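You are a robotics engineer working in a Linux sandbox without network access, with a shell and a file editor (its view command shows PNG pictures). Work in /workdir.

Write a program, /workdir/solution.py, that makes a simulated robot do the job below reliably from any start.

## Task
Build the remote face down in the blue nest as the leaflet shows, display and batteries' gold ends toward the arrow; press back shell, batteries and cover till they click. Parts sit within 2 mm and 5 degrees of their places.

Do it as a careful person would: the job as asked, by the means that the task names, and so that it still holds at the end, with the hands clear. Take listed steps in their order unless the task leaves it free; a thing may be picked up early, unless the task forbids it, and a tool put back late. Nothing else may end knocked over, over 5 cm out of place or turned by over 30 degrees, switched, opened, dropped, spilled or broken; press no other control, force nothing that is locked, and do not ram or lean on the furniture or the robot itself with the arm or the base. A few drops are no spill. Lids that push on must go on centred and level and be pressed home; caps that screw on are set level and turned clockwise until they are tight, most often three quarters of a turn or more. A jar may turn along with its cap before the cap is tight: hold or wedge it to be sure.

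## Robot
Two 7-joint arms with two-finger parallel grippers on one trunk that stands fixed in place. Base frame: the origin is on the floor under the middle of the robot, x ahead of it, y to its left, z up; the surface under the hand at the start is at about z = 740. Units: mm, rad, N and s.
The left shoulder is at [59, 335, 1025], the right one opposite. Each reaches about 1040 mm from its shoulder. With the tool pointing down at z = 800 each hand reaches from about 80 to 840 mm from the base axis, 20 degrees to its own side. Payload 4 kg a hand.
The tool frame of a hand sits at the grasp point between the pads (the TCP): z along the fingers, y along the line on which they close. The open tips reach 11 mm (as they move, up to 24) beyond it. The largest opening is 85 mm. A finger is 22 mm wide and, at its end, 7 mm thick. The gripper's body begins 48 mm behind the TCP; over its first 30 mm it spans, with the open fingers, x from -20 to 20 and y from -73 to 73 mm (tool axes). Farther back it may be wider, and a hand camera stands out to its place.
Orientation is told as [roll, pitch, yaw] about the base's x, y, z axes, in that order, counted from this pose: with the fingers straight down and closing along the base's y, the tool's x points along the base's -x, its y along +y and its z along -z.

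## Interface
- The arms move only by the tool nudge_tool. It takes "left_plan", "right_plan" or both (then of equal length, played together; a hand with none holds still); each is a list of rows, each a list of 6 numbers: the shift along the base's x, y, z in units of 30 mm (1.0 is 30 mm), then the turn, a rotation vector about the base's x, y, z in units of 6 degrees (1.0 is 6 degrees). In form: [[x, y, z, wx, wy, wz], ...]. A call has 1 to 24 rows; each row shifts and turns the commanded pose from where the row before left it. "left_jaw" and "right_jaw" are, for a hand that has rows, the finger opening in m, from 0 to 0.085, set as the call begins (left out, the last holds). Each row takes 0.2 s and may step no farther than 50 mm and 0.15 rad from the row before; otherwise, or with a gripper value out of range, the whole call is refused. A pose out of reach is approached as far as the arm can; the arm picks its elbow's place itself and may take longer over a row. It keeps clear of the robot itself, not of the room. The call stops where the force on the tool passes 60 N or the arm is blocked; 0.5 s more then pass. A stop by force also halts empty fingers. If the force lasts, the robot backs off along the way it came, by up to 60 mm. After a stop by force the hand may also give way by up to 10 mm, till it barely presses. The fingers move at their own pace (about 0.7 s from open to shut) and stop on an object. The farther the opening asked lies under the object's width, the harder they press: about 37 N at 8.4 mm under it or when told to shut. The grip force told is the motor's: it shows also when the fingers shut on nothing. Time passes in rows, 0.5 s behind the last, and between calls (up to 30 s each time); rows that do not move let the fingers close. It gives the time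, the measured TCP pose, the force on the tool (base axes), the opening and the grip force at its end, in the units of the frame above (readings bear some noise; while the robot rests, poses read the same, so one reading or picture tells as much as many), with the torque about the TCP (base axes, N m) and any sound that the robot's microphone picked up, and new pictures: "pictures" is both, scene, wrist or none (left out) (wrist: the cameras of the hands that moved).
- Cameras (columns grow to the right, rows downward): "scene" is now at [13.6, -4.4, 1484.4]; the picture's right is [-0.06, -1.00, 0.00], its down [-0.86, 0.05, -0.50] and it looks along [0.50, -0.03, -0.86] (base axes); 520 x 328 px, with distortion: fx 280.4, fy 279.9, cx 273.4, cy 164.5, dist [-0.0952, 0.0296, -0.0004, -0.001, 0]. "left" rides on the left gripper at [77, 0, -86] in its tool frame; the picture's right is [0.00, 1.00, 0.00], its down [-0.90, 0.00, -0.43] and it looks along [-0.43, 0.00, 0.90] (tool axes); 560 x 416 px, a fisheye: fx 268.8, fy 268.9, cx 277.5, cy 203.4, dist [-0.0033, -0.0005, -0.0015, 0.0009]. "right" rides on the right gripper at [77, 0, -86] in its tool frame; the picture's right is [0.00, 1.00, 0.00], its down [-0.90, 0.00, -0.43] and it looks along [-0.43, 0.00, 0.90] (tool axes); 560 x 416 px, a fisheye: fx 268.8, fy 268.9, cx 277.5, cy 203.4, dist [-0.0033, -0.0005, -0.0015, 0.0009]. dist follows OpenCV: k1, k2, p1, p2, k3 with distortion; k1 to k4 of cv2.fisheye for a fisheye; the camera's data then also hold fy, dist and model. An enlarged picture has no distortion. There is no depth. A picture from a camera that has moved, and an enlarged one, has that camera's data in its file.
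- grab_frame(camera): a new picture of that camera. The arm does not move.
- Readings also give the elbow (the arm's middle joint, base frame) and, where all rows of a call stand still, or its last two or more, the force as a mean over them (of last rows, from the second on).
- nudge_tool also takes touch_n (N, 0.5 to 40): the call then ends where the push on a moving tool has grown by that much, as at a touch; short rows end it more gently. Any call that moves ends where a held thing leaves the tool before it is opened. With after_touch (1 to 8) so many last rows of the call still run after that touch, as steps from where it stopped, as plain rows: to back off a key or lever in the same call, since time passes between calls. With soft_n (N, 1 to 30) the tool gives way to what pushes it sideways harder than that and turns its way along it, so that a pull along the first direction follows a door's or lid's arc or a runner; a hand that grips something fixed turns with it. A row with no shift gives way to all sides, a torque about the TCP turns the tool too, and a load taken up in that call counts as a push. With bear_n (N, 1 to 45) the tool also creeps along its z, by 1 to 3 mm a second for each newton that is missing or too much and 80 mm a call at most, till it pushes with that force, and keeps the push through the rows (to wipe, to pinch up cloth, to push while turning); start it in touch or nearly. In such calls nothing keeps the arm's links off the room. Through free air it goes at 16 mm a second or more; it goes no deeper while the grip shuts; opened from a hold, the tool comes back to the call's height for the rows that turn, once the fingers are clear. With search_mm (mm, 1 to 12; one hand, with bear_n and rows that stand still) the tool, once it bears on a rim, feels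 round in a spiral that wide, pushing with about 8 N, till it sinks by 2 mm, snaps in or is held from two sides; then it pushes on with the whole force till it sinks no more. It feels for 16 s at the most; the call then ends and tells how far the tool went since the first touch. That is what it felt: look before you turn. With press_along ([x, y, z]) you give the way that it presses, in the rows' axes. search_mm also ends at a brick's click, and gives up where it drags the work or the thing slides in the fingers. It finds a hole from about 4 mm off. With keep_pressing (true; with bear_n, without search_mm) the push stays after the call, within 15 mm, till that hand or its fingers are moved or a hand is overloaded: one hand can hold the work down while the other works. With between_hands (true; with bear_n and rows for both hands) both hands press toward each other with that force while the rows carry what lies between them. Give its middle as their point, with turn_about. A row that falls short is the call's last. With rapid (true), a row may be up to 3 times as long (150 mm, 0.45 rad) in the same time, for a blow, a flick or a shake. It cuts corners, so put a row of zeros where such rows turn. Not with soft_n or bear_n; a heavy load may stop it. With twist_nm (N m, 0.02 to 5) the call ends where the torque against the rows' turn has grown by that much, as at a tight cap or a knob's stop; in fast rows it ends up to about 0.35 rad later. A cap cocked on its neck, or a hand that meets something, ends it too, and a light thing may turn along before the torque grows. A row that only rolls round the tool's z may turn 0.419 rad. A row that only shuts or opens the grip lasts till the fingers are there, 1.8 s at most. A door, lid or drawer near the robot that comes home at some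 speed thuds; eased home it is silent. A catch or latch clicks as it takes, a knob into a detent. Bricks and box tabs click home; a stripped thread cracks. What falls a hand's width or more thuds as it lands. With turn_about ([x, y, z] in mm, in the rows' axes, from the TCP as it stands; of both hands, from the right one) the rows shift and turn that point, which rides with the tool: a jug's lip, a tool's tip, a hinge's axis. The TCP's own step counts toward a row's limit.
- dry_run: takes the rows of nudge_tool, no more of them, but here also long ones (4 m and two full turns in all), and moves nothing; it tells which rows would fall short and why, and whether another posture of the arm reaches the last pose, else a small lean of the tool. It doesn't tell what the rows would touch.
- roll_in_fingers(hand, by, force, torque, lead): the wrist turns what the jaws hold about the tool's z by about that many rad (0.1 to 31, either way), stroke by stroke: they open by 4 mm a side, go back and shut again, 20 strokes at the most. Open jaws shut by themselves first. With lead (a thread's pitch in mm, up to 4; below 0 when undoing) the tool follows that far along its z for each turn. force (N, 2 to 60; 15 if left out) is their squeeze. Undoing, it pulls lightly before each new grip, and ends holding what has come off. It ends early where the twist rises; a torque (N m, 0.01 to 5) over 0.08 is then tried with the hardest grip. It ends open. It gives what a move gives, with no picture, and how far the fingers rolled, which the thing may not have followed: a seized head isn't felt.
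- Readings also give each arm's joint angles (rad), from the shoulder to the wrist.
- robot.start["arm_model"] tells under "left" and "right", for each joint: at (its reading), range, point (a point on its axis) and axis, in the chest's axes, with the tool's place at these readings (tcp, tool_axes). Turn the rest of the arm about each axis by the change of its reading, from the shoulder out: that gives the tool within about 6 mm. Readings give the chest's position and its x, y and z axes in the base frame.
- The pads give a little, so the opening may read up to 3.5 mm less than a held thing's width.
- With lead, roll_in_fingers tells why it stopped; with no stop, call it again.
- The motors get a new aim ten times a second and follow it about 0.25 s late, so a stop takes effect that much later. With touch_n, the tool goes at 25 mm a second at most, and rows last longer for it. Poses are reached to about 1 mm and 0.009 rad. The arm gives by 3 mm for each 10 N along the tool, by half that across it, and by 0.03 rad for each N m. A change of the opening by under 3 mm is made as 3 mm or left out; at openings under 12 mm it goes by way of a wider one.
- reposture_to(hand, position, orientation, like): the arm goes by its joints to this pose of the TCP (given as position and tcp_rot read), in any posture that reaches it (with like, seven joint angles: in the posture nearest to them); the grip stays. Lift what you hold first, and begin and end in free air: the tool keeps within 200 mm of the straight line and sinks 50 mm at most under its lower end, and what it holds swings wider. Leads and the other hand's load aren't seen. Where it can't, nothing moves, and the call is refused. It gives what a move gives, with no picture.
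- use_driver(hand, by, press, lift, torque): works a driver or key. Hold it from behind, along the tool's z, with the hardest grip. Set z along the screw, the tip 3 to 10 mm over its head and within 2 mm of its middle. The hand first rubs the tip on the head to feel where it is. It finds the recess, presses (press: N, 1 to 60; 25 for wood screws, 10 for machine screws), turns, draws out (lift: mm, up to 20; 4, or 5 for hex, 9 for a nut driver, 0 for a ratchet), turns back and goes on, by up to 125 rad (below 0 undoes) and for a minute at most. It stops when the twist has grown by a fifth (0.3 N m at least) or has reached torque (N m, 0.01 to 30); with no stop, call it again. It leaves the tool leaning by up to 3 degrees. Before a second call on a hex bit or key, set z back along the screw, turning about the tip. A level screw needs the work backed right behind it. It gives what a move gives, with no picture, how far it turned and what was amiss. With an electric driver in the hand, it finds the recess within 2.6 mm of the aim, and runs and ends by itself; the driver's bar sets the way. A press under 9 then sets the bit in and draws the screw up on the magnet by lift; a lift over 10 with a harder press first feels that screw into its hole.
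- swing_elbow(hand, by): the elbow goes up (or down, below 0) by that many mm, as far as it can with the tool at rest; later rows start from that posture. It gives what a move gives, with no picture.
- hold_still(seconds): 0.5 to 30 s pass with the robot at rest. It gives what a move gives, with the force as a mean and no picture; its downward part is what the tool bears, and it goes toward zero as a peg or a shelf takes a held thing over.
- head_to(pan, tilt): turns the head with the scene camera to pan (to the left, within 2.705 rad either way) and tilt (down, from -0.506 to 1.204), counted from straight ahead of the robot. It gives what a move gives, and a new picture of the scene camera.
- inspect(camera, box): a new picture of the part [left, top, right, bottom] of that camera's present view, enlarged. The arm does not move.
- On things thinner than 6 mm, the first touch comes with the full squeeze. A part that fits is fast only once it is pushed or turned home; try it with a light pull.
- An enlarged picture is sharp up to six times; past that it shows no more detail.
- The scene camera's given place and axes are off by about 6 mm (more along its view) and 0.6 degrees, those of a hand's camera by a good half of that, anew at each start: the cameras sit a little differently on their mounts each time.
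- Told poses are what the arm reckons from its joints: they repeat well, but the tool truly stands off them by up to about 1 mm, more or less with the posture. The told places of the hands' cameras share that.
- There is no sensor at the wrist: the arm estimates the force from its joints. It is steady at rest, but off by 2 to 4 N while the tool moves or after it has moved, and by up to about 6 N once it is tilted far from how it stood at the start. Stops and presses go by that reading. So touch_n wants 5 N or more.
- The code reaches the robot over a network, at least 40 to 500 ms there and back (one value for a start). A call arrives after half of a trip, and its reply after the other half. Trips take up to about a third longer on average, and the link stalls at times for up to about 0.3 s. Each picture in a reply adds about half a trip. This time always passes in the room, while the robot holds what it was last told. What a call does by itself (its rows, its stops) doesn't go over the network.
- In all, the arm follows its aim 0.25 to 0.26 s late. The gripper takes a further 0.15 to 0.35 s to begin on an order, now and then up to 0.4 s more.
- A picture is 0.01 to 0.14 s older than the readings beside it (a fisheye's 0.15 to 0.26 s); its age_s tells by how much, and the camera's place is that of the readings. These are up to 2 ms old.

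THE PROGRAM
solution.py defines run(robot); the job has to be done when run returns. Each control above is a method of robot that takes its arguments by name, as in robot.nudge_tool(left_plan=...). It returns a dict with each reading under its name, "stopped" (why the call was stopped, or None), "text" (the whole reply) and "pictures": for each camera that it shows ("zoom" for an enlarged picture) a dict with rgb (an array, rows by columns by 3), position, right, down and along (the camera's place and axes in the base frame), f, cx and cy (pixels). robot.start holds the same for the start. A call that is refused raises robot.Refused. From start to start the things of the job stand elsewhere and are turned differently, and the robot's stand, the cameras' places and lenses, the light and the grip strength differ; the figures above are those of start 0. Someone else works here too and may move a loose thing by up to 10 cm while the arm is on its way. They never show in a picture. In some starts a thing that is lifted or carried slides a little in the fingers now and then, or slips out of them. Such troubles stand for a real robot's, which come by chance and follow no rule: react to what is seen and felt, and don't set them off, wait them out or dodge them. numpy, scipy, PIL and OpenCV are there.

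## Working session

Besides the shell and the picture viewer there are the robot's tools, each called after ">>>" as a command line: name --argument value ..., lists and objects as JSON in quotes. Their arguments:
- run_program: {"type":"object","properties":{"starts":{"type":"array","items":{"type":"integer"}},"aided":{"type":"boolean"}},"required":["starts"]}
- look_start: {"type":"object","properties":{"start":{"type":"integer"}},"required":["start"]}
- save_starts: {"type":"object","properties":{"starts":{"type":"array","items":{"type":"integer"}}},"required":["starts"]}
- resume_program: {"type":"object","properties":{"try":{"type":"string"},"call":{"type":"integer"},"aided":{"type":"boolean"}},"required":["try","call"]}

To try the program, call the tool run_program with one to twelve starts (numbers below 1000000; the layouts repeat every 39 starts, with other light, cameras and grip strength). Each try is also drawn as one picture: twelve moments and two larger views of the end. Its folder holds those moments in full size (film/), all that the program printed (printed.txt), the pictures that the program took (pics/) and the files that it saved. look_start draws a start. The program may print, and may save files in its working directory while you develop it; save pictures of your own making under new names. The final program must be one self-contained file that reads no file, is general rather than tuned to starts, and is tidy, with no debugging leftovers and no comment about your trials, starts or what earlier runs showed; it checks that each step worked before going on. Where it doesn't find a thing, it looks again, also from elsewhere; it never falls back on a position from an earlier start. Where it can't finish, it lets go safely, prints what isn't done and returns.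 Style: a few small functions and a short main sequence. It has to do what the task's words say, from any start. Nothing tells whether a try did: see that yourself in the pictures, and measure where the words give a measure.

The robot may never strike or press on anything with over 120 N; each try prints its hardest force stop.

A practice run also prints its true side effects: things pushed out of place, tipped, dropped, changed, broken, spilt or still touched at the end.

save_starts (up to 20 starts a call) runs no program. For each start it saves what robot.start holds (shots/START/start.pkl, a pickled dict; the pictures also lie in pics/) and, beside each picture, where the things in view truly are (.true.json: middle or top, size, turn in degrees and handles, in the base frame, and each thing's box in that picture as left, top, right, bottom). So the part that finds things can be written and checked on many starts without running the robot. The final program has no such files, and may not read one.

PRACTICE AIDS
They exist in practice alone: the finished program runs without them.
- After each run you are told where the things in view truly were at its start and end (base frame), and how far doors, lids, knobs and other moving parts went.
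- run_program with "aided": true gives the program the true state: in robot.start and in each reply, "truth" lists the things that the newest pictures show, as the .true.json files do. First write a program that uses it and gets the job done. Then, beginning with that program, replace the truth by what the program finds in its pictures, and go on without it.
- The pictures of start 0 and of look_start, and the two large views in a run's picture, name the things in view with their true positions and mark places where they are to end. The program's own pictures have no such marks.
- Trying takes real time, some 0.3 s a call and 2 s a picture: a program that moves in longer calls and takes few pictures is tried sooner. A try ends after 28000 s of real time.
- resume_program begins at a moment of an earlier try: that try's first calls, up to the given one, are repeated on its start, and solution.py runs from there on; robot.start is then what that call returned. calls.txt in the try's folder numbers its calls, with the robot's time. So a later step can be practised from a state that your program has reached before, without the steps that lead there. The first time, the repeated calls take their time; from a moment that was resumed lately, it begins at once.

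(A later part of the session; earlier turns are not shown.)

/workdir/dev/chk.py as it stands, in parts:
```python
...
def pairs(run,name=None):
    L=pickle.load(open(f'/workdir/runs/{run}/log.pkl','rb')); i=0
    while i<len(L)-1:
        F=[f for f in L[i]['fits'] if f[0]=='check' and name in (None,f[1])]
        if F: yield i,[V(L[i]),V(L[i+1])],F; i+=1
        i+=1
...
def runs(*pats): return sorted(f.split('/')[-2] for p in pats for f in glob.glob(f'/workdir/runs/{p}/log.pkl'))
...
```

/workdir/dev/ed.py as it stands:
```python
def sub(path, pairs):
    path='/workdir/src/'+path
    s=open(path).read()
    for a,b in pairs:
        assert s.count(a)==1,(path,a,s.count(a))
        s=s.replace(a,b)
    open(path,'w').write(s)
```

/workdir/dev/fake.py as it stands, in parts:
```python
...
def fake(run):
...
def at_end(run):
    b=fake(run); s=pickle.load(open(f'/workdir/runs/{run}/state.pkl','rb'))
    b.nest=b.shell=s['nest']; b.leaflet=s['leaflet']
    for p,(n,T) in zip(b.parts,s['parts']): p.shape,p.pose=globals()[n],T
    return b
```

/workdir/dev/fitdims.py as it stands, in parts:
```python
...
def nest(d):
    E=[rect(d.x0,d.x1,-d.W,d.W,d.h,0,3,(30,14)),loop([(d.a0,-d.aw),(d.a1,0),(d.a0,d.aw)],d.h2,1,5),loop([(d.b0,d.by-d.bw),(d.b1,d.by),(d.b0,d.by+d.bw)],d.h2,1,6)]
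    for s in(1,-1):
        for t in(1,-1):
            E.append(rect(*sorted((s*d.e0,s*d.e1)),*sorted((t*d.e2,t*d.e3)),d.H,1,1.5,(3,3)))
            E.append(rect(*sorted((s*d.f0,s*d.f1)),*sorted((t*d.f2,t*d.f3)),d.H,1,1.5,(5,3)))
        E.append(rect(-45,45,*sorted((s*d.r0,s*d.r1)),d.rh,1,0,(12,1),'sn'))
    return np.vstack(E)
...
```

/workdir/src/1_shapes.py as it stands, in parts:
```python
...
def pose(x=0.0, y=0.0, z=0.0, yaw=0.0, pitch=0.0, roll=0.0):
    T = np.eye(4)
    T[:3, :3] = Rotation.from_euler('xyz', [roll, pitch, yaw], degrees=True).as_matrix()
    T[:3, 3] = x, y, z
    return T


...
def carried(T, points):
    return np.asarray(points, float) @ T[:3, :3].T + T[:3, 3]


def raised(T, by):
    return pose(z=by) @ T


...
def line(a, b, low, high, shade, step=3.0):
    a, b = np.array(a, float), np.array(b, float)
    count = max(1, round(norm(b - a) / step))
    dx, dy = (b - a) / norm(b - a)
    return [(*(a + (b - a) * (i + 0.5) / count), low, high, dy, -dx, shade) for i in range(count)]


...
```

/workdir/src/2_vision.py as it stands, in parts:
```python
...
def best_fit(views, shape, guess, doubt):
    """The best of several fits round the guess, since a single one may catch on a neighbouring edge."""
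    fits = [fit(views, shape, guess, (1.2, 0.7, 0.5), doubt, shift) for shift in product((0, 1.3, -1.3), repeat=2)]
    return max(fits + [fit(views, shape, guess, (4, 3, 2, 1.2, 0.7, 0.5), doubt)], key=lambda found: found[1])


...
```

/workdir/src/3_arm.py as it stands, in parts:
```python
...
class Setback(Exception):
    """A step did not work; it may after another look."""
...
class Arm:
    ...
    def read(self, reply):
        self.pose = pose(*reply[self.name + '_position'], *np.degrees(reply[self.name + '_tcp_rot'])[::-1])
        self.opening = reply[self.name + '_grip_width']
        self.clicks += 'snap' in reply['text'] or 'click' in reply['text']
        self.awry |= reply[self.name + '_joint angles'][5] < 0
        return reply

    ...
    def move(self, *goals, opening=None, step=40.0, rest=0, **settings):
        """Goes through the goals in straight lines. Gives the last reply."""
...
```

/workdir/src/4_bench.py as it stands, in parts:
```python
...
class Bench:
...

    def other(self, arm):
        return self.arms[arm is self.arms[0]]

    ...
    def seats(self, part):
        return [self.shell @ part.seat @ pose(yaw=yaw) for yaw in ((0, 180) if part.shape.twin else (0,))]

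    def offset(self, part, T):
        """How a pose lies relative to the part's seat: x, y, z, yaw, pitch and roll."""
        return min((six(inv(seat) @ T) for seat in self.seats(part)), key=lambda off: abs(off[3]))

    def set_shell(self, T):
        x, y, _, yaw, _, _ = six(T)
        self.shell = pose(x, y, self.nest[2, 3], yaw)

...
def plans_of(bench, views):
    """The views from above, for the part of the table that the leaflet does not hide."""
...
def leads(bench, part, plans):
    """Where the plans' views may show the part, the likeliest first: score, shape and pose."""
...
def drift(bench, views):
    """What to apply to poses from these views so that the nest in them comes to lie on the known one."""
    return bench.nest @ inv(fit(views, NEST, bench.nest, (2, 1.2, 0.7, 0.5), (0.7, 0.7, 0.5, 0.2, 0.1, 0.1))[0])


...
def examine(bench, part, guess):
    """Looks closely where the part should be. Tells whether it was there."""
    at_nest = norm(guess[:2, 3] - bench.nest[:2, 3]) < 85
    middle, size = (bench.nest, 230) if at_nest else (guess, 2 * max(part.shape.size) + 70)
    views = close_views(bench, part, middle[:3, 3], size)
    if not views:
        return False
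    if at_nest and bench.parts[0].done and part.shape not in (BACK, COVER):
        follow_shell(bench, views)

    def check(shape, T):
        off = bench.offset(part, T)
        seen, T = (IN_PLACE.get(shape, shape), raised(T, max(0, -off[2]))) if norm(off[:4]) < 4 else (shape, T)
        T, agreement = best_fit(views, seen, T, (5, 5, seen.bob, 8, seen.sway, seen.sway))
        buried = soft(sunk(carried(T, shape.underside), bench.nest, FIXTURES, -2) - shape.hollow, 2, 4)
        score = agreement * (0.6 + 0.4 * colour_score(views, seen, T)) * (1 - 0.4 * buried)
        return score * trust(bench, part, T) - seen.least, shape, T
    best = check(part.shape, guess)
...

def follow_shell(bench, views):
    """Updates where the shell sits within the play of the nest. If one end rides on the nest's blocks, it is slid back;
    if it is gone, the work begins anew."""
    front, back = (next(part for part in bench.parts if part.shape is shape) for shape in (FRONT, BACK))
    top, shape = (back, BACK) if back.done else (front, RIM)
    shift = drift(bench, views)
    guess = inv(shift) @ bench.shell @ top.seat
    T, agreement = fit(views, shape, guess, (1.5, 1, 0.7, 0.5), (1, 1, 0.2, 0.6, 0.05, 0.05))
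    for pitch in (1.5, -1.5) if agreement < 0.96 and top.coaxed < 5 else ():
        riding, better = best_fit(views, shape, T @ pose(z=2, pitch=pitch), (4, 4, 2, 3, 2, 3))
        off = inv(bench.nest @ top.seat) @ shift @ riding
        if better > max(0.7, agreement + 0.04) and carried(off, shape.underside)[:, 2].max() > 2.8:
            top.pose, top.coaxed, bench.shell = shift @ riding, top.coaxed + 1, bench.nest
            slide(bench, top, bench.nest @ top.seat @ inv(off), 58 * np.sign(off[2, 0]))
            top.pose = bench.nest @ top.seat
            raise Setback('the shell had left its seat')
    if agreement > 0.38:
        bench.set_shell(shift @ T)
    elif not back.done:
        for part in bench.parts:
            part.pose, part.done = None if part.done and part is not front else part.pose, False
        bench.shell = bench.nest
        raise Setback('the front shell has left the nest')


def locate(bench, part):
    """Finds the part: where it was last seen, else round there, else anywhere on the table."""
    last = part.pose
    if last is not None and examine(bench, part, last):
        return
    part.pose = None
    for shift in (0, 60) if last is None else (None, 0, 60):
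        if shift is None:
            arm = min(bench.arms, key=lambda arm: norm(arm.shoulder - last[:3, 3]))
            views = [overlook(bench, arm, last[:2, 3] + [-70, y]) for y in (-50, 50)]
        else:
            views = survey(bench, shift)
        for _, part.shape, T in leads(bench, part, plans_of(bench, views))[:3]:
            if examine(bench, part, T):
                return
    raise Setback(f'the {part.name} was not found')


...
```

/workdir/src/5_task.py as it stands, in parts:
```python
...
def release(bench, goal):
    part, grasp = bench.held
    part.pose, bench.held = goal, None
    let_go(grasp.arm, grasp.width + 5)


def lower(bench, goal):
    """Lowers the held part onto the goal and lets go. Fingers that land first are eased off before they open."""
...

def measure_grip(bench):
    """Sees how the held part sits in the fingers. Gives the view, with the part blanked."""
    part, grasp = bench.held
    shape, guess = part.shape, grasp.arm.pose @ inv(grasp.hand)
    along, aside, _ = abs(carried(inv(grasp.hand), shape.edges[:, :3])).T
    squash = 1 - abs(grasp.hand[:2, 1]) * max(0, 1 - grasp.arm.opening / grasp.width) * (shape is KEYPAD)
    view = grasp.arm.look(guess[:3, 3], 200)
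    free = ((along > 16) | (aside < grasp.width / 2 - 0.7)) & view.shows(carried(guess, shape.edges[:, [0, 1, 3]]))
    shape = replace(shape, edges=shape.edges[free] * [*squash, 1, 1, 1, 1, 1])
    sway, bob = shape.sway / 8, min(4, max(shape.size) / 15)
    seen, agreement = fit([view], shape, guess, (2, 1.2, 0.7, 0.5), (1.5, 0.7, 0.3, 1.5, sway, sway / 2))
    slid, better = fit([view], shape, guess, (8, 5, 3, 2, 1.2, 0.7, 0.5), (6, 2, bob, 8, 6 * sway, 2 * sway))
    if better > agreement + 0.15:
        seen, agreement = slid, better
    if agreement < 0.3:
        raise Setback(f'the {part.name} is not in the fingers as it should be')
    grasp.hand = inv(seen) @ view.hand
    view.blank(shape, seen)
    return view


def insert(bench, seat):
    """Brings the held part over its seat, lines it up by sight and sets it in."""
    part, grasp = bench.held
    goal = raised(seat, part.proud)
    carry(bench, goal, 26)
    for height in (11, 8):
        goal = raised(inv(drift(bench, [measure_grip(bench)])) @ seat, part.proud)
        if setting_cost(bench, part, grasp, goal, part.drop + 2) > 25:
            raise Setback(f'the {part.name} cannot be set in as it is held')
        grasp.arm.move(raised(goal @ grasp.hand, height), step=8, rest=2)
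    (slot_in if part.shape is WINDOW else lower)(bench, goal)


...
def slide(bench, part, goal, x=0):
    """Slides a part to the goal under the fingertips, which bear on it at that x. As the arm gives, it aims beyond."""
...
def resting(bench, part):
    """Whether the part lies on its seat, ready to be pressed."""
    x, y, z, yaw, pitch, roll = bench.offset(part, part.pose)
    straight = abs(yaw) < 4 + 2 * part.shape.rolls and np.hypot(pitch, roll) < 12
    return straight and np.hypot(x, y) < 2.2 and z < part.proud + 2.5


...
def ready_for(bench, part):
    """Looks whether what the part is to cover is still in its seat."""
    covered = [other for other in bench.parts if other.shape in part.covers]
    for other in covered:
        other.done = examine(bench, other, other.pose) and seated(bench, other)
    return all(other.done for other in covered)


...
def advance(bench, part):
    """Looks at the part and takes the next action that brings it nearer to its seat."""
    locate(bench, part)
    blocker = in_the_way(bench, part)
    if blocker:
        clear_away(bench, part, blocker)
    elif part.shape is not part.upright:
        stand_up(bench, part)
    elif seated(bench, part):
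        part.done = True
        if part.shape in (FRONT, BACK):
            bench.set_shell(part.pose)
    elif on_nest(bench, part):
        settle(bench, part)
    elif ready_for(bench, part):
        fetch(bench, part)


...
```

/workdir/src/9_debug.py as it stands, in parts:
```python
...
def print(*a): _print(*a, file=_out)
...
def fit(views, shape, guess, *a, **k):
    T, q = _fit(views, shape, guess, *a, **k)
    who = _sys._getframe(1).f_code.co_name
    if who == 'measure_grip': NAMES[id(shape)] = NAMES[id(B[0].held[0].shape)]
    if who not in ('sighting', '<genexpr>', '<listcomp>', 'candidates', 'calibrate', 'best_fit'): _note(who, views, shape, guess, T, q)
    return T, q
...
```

View /tmp/m.png

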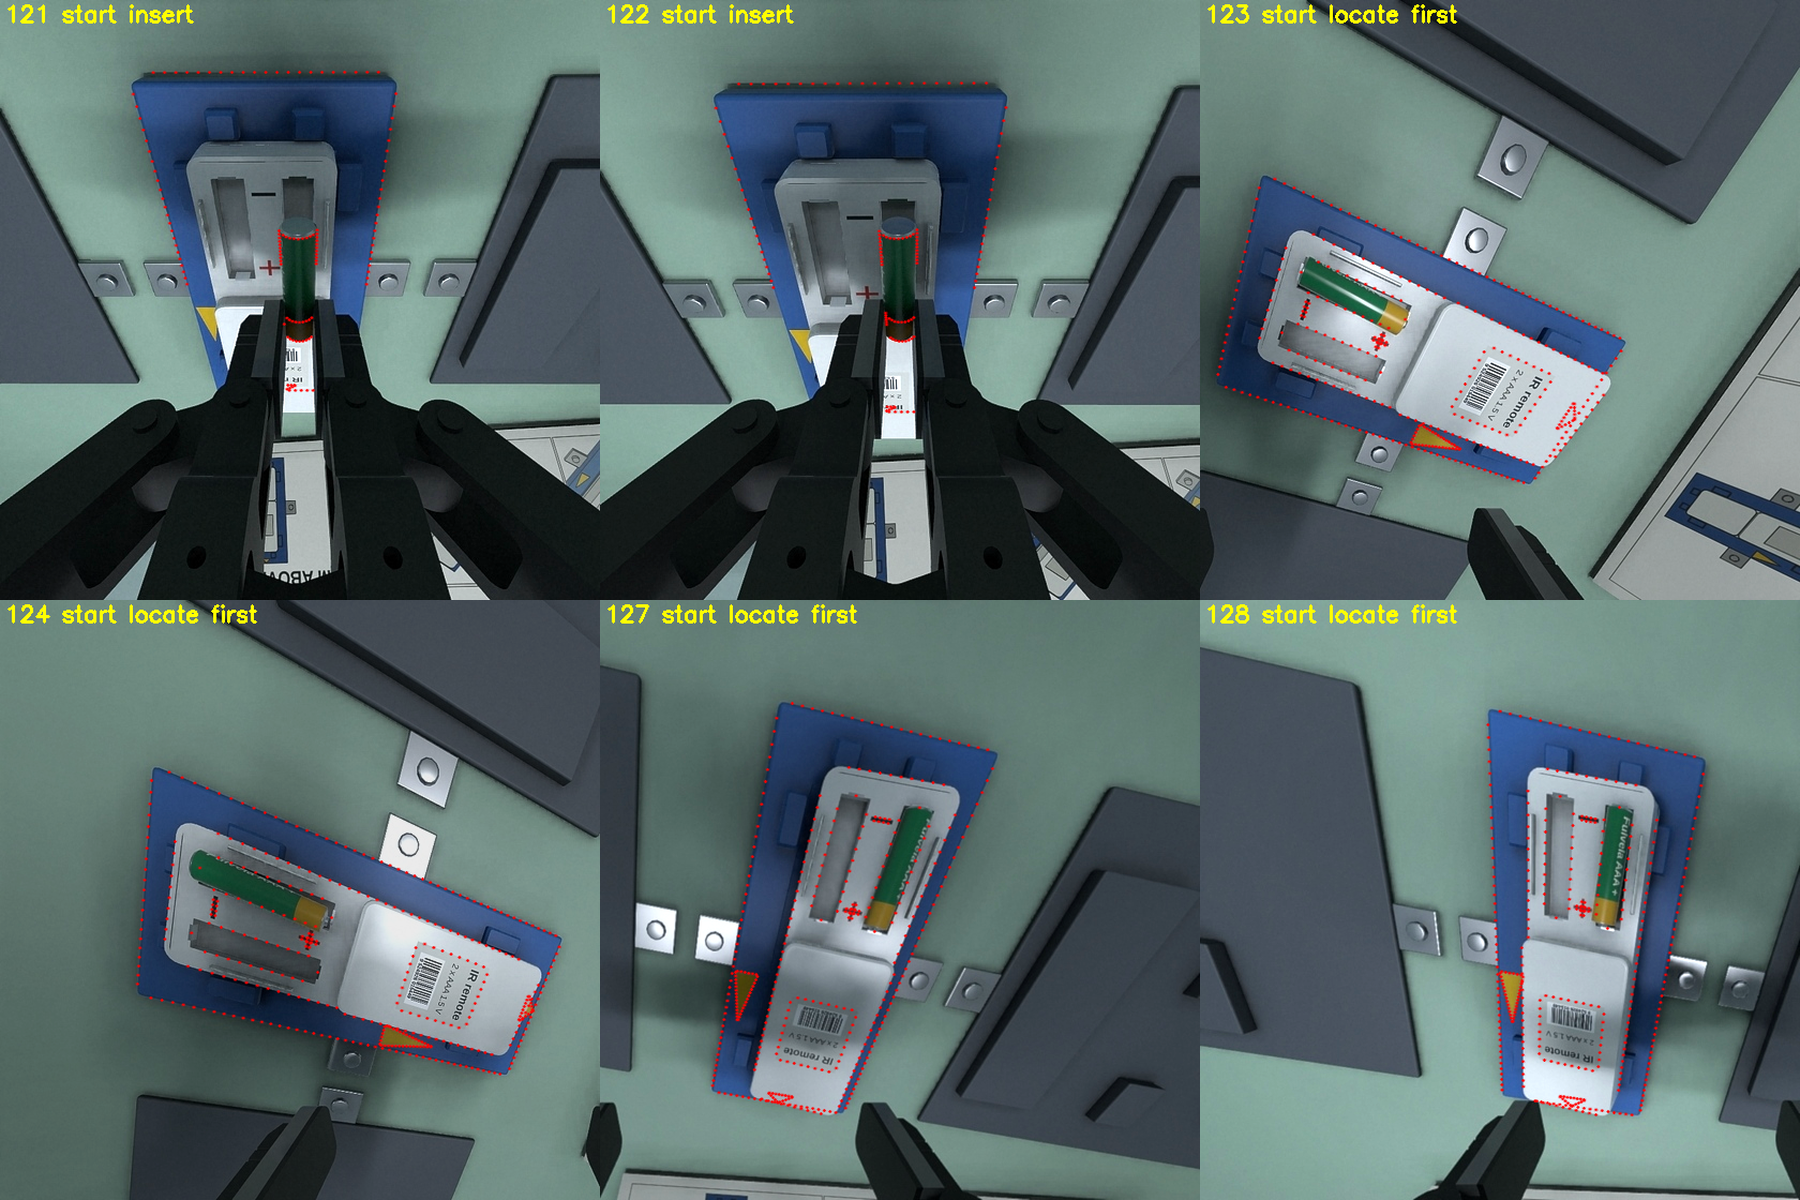

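```bash
cd /workdir && cp -r src dev/src_068 && cat > /tmp/e4.py <<'EOF'
exec(open('dev/ed.py').read())
sub('5_task.py',[
('''def measure_grip(bench):''','''def set_over(bench, goal):
    """Lowers the held back shell with its end wall well outside the window, and only then brings it in line."""
    _, grasp = bench.held
    wide = goal @ pose(2) @ grasp.hand
    grasp.arm.move(raised(wide, 11), raised(wide, 2.5), raised(goal @ grasp.hand, 2), step=2, rest=2, touch_n=10)
    lower(bench, goal)


def drop_in(bench, goal):
    """Lets the held battery fall the last bit, as the outer finger would else catch the ridge beside its bay."""
    _, grasp = bench.held
    grasp.arm.move(raised(goal @ grasp.hand, 3.5), step=2, rest=2, touch_n=6)
    release(bench, goal)


def measure_grip(bench):'''),
('''    for height in (11, 8):
        goal''','''    for height in (12, 12) if part.shape is BACK else (11, 8):
        goal'''),
('''    (slot_in if part.shape is WINDOW else lower)(bench, goal)
''','''    finish = {WINDOW: slot_in, BACK: set_over, BATTERY: drop_in}
    (lower if part.clicked else finish.get(part.shape, lower))(bench, goal)
'''),
('''    x, y, z, yaw, pitch, roll = bench.offset(part, part.pose)
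    straight =''','''    if part.shape is BACK and part.clicked and rides_up(bench, part, part.pose):
        return False
    x, y, z, yaw, pitch, roll = bench.offset(part, part.pose)
    straight ='''),
('''    elif ready_for(bench, part):''','''    elif part.clicked or ready_for(bench, part):'''),
])
sub('4_bench.py',[
('''    def other(self, arm):''','''    def part(self, shape):
        return next(part for part in self.parts if part.upright is shape)

    def other(self, arm):'''),
('''    if at_nest and bench.parts[0].done and part.shape not in (BACK, COVER):
        follow_shell(bench, views)
''','''    if at_nest and part.shape is BACK:
        watch_window(bench, views)
    elif at_nest and part.shape is not COVER:
        follow_shell(bench, views)
'''),
])
s=open('src/4_bench.py').read()
a=s.index('def follow_shell'); b=s.index('def locate')
s=s[:a]+'''def watch_window(bench, views):
    """Looks whether the back shell has thrown the window out of its slot."""
    window = bench.part(WINDOW)
    for score, shape, T in leads(bench, window, plans_of(bench, views))[:1] if window.done else ():
        if score > 0.5 and norm(bench.offset(window, T)[:2]) > 6:
            window.done, window.shape, window.pose = False, shape, T
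            raise Setback('the window has come out')


def rides_up(bench, shell, T):
    """Whether a shell at that pose rests on the blocks of the nest instead of between them."""
    return carried(inv(bench.nest @ shell.seat) @ T, shell.shape.underside)[:, 2].max() > 2.8


def reseat(bench, shell, T):
    """Slides the open shell off the blocks. The shut one can be lifted, so it is only marked for that."""
    shell.pose, shell.done, bench.shell = T, shell.shape is FRONT, bench.nest
    if shell.shape is FRONT:
        off, shell.coaxed = inv(bench.nest) @ T, shell.coaxed + 1
        slide(bench, shell, bench.nest @ inv(off), 58 * np.sign(off[2, 0]))
        shell.pose = bench.nest


def follow_shell(bench, views):
    """Updates where the shell sits within the play of the nest. If it is gone, the work begins anew."""
    front, back = bench.part(FRONT), bench.part(BACK)
    top, shape = (back, BACK) if back.clicked else (front, RIM)
    if not top.done:
        return
    shift = drift(bench, views)
    guess = inv(shift) @ bench.shell @ top.seat
    T, agreement = fit(views, shape, guess, (1.5, 1, 0.7, 0.5), (1, 1, 0.2, 0.6, 0.05, 0.05))
    for pitch in (1.5, -1.5) if agreement < 0.96 and (top is back or front.coaxed < 4) else ():
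        riding, better = best_fit(views, shape, T @ pose(z=2, pitch=pitch), (4, 4, 2, 3, 2, 3))
        if better > max(0.7, agreement + 0.04) and rides_up(bench, top, shift @ riding):
            reseat(bench, top, shift @ riding)
            raise Setback('the shell had left its seat')
    if agreement > 0.38:
        return bench.set_shell(shift @ T)
    for part in bench.parts if top is front else [back]:
        part.pose, part.done = None if part.done and part is not top else part.pose, False
    bench.shell = bench.nest
    raise Setback('the shell has left the nest')


'''+s[b:]
open('src/4_bench.py','w').write(s)
EOF
python /tmp/e4.py; ./build.sh debug; awk 'length>120' src/[1-5]*.py; cat > dev/t_watch.py <<'EOF'
exec(open('/workdir/dev/fake.py').read())
import os,time
for run in runs('05[89]*','06[0458]*'):
    try: b=at_end(run)
    except Exception as e: continue
    w=b.parts[3]; out=[]
    for p in b.parts[:5]: p.pose=b.seats(p)[0]; p.done=True; p.shape=p.upright
    for p in b.parts[5:]: p.pose=None
    t=time.process_time()
    for i,views,F in pairs(run,'BACK'):
        T=max(F,key=lambda f:f[3])[2]
        if norm(T[:2,3]-b.nest[:2,3])>10: continue
        b.parts[5].pose=T
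        L=leads(b,w,plans_of(b,views))
        out.append((i,[(round(float(s),2),six(inv(b.nest)@T)[:3].round().tolist()) for s,sh,T in L[:2]]))
    print(run,out,round(time.process_time()-t,1))
EOF
python dev/t_watch.py
```

```text
1738 solution.py
058_start117 [(184, []), (186, [])] 1.9
058_start124 [(96, []), (98, [])] 1.7
058_start125 [(83, []), (85, [])] 1.4
058_start69 [] 0.0
058_start74 [(60, []), (62, [])] 1.4
058_start77 [(63, []), (65, [])] 1.8
058_start89 [(93, []), (95, [])] 1.3
059_start108 [(80, []), (82, [])] 1.9
059_start52 [(78, []), (80, [])] 1.3
059_start54 [(81, []), (83, [])] 1.2
059_start56 [(79, []), (81, [])] 1.6
059_start57 [(68, []), (70, [])] 1.9
059_start58 [(79, []), (81, [])] 1.8
059_start59 [(73, []), (75, [])] 1.7
060_start131 [(116, []), (118, [])] 1.5
060_start133 [(176, []), (178, [])] 2.0
060_start140 [(107, []), (109, [])] 1.5
060_start149 [(108, []), (110, [])] 1.7
060_start156 [] 0.0
060_start163 [(100, []), (102, [])] 1.2
060_start164 [] 0.0
064_start167 [(107, []), (109, [])] 1.5
064_start170 [(131, []), (133, [])] 1.5
064_start172 [(120, []), (122, [])] 1.3
064_start179 [] 0.0
064_start188 [(113, []), (115, [])] 1.4
064_start195 [(144, []), (146, [])] 1.1
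064_start203 [(97, []), (99, [])] 1.2
065_start218 [(106, []), (108, [])] 1.3
065_start219 [(106, []), (108, [])] 1.3
065_start220 [(80, []), (82, [])] 1.4
065_start221 [] 0.0
065_start222 [(79, []), (81, [])] 1.6
065_start223 [(85, []), (87, [])] 1.7
065_start224 [(74, []), (76, [])] 1.6
068_start225 [(88, []), (90, [])] 1.8
068_start226 [(77, []), (79, [])] 1.7
068_start227 [(114, []), (116, [])] 1.6
068_start228 [(90, [(0.84, [88.0, -0.0, -2.0]), (0.52, [91.0, -0.0, -10.0])]), (92, [(0.5, [91.0, 0.0, -10.0]), (0.3, [95.0, 2.0, -11.0])])] 1.6
068_start229 [(77, []), (79, [])] 1.5
068_start230 [(70, []), (72, [])] 1.5
068_start231 [(85, []), (87, [])] 1.2
```

```bash
cd /workdir && ls && ls dev runs | tail -80 && wc -l src/*.py
```

```text
__pycache__
build.sh
crop.py
dev
lg.sh
mos.py
pics
refit.py
resid.py
runs
shots
show.py
solution.py
src
start0
truth.py
042_start7
042_start8
043_start8
044_start7
045_start8
046_start16
047_start16
048_start16
049_start16
050_start16
051_start16
052_start0
052_start11
052_start14
052_start16
052_start23
052_start7
052_start8
053_start7
054_start16
055_start16
056_start16
057_start101
057_start110
057_start78
057_start85
057_start86
057_start92
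057_start94
058_start117
058_start124
058_start125
058_start69
058_start74
058_start77
058_start89
059_start108
059_start52
059_start54
059_start56
059_start57
059_start58
059_start59
060_start131
060_start133
060_start140
060_start149
060_start156
060_start163
060_start164
061_start156
062_start156
063_start156
064_start167
064_start170
064_start172
064_start179
064_start188
064_start195
064_start203
065_start218
065_start219
065_start220
065_start221
065_start222
065_start223
065_start224
066_start221
067_start221
068_start225
068_start226
068_start227
068_start228
068_start229
068_start230
068_start231
069_start228
070_start228
071_start228
tmp
  266 src/1_shapes.py
  284 src/2_vision.py
  146 src/3_arm.py
  377 src/4_bench.py
  568 src/5_task.py
   97 src/9_debug.py
 1738 total
```

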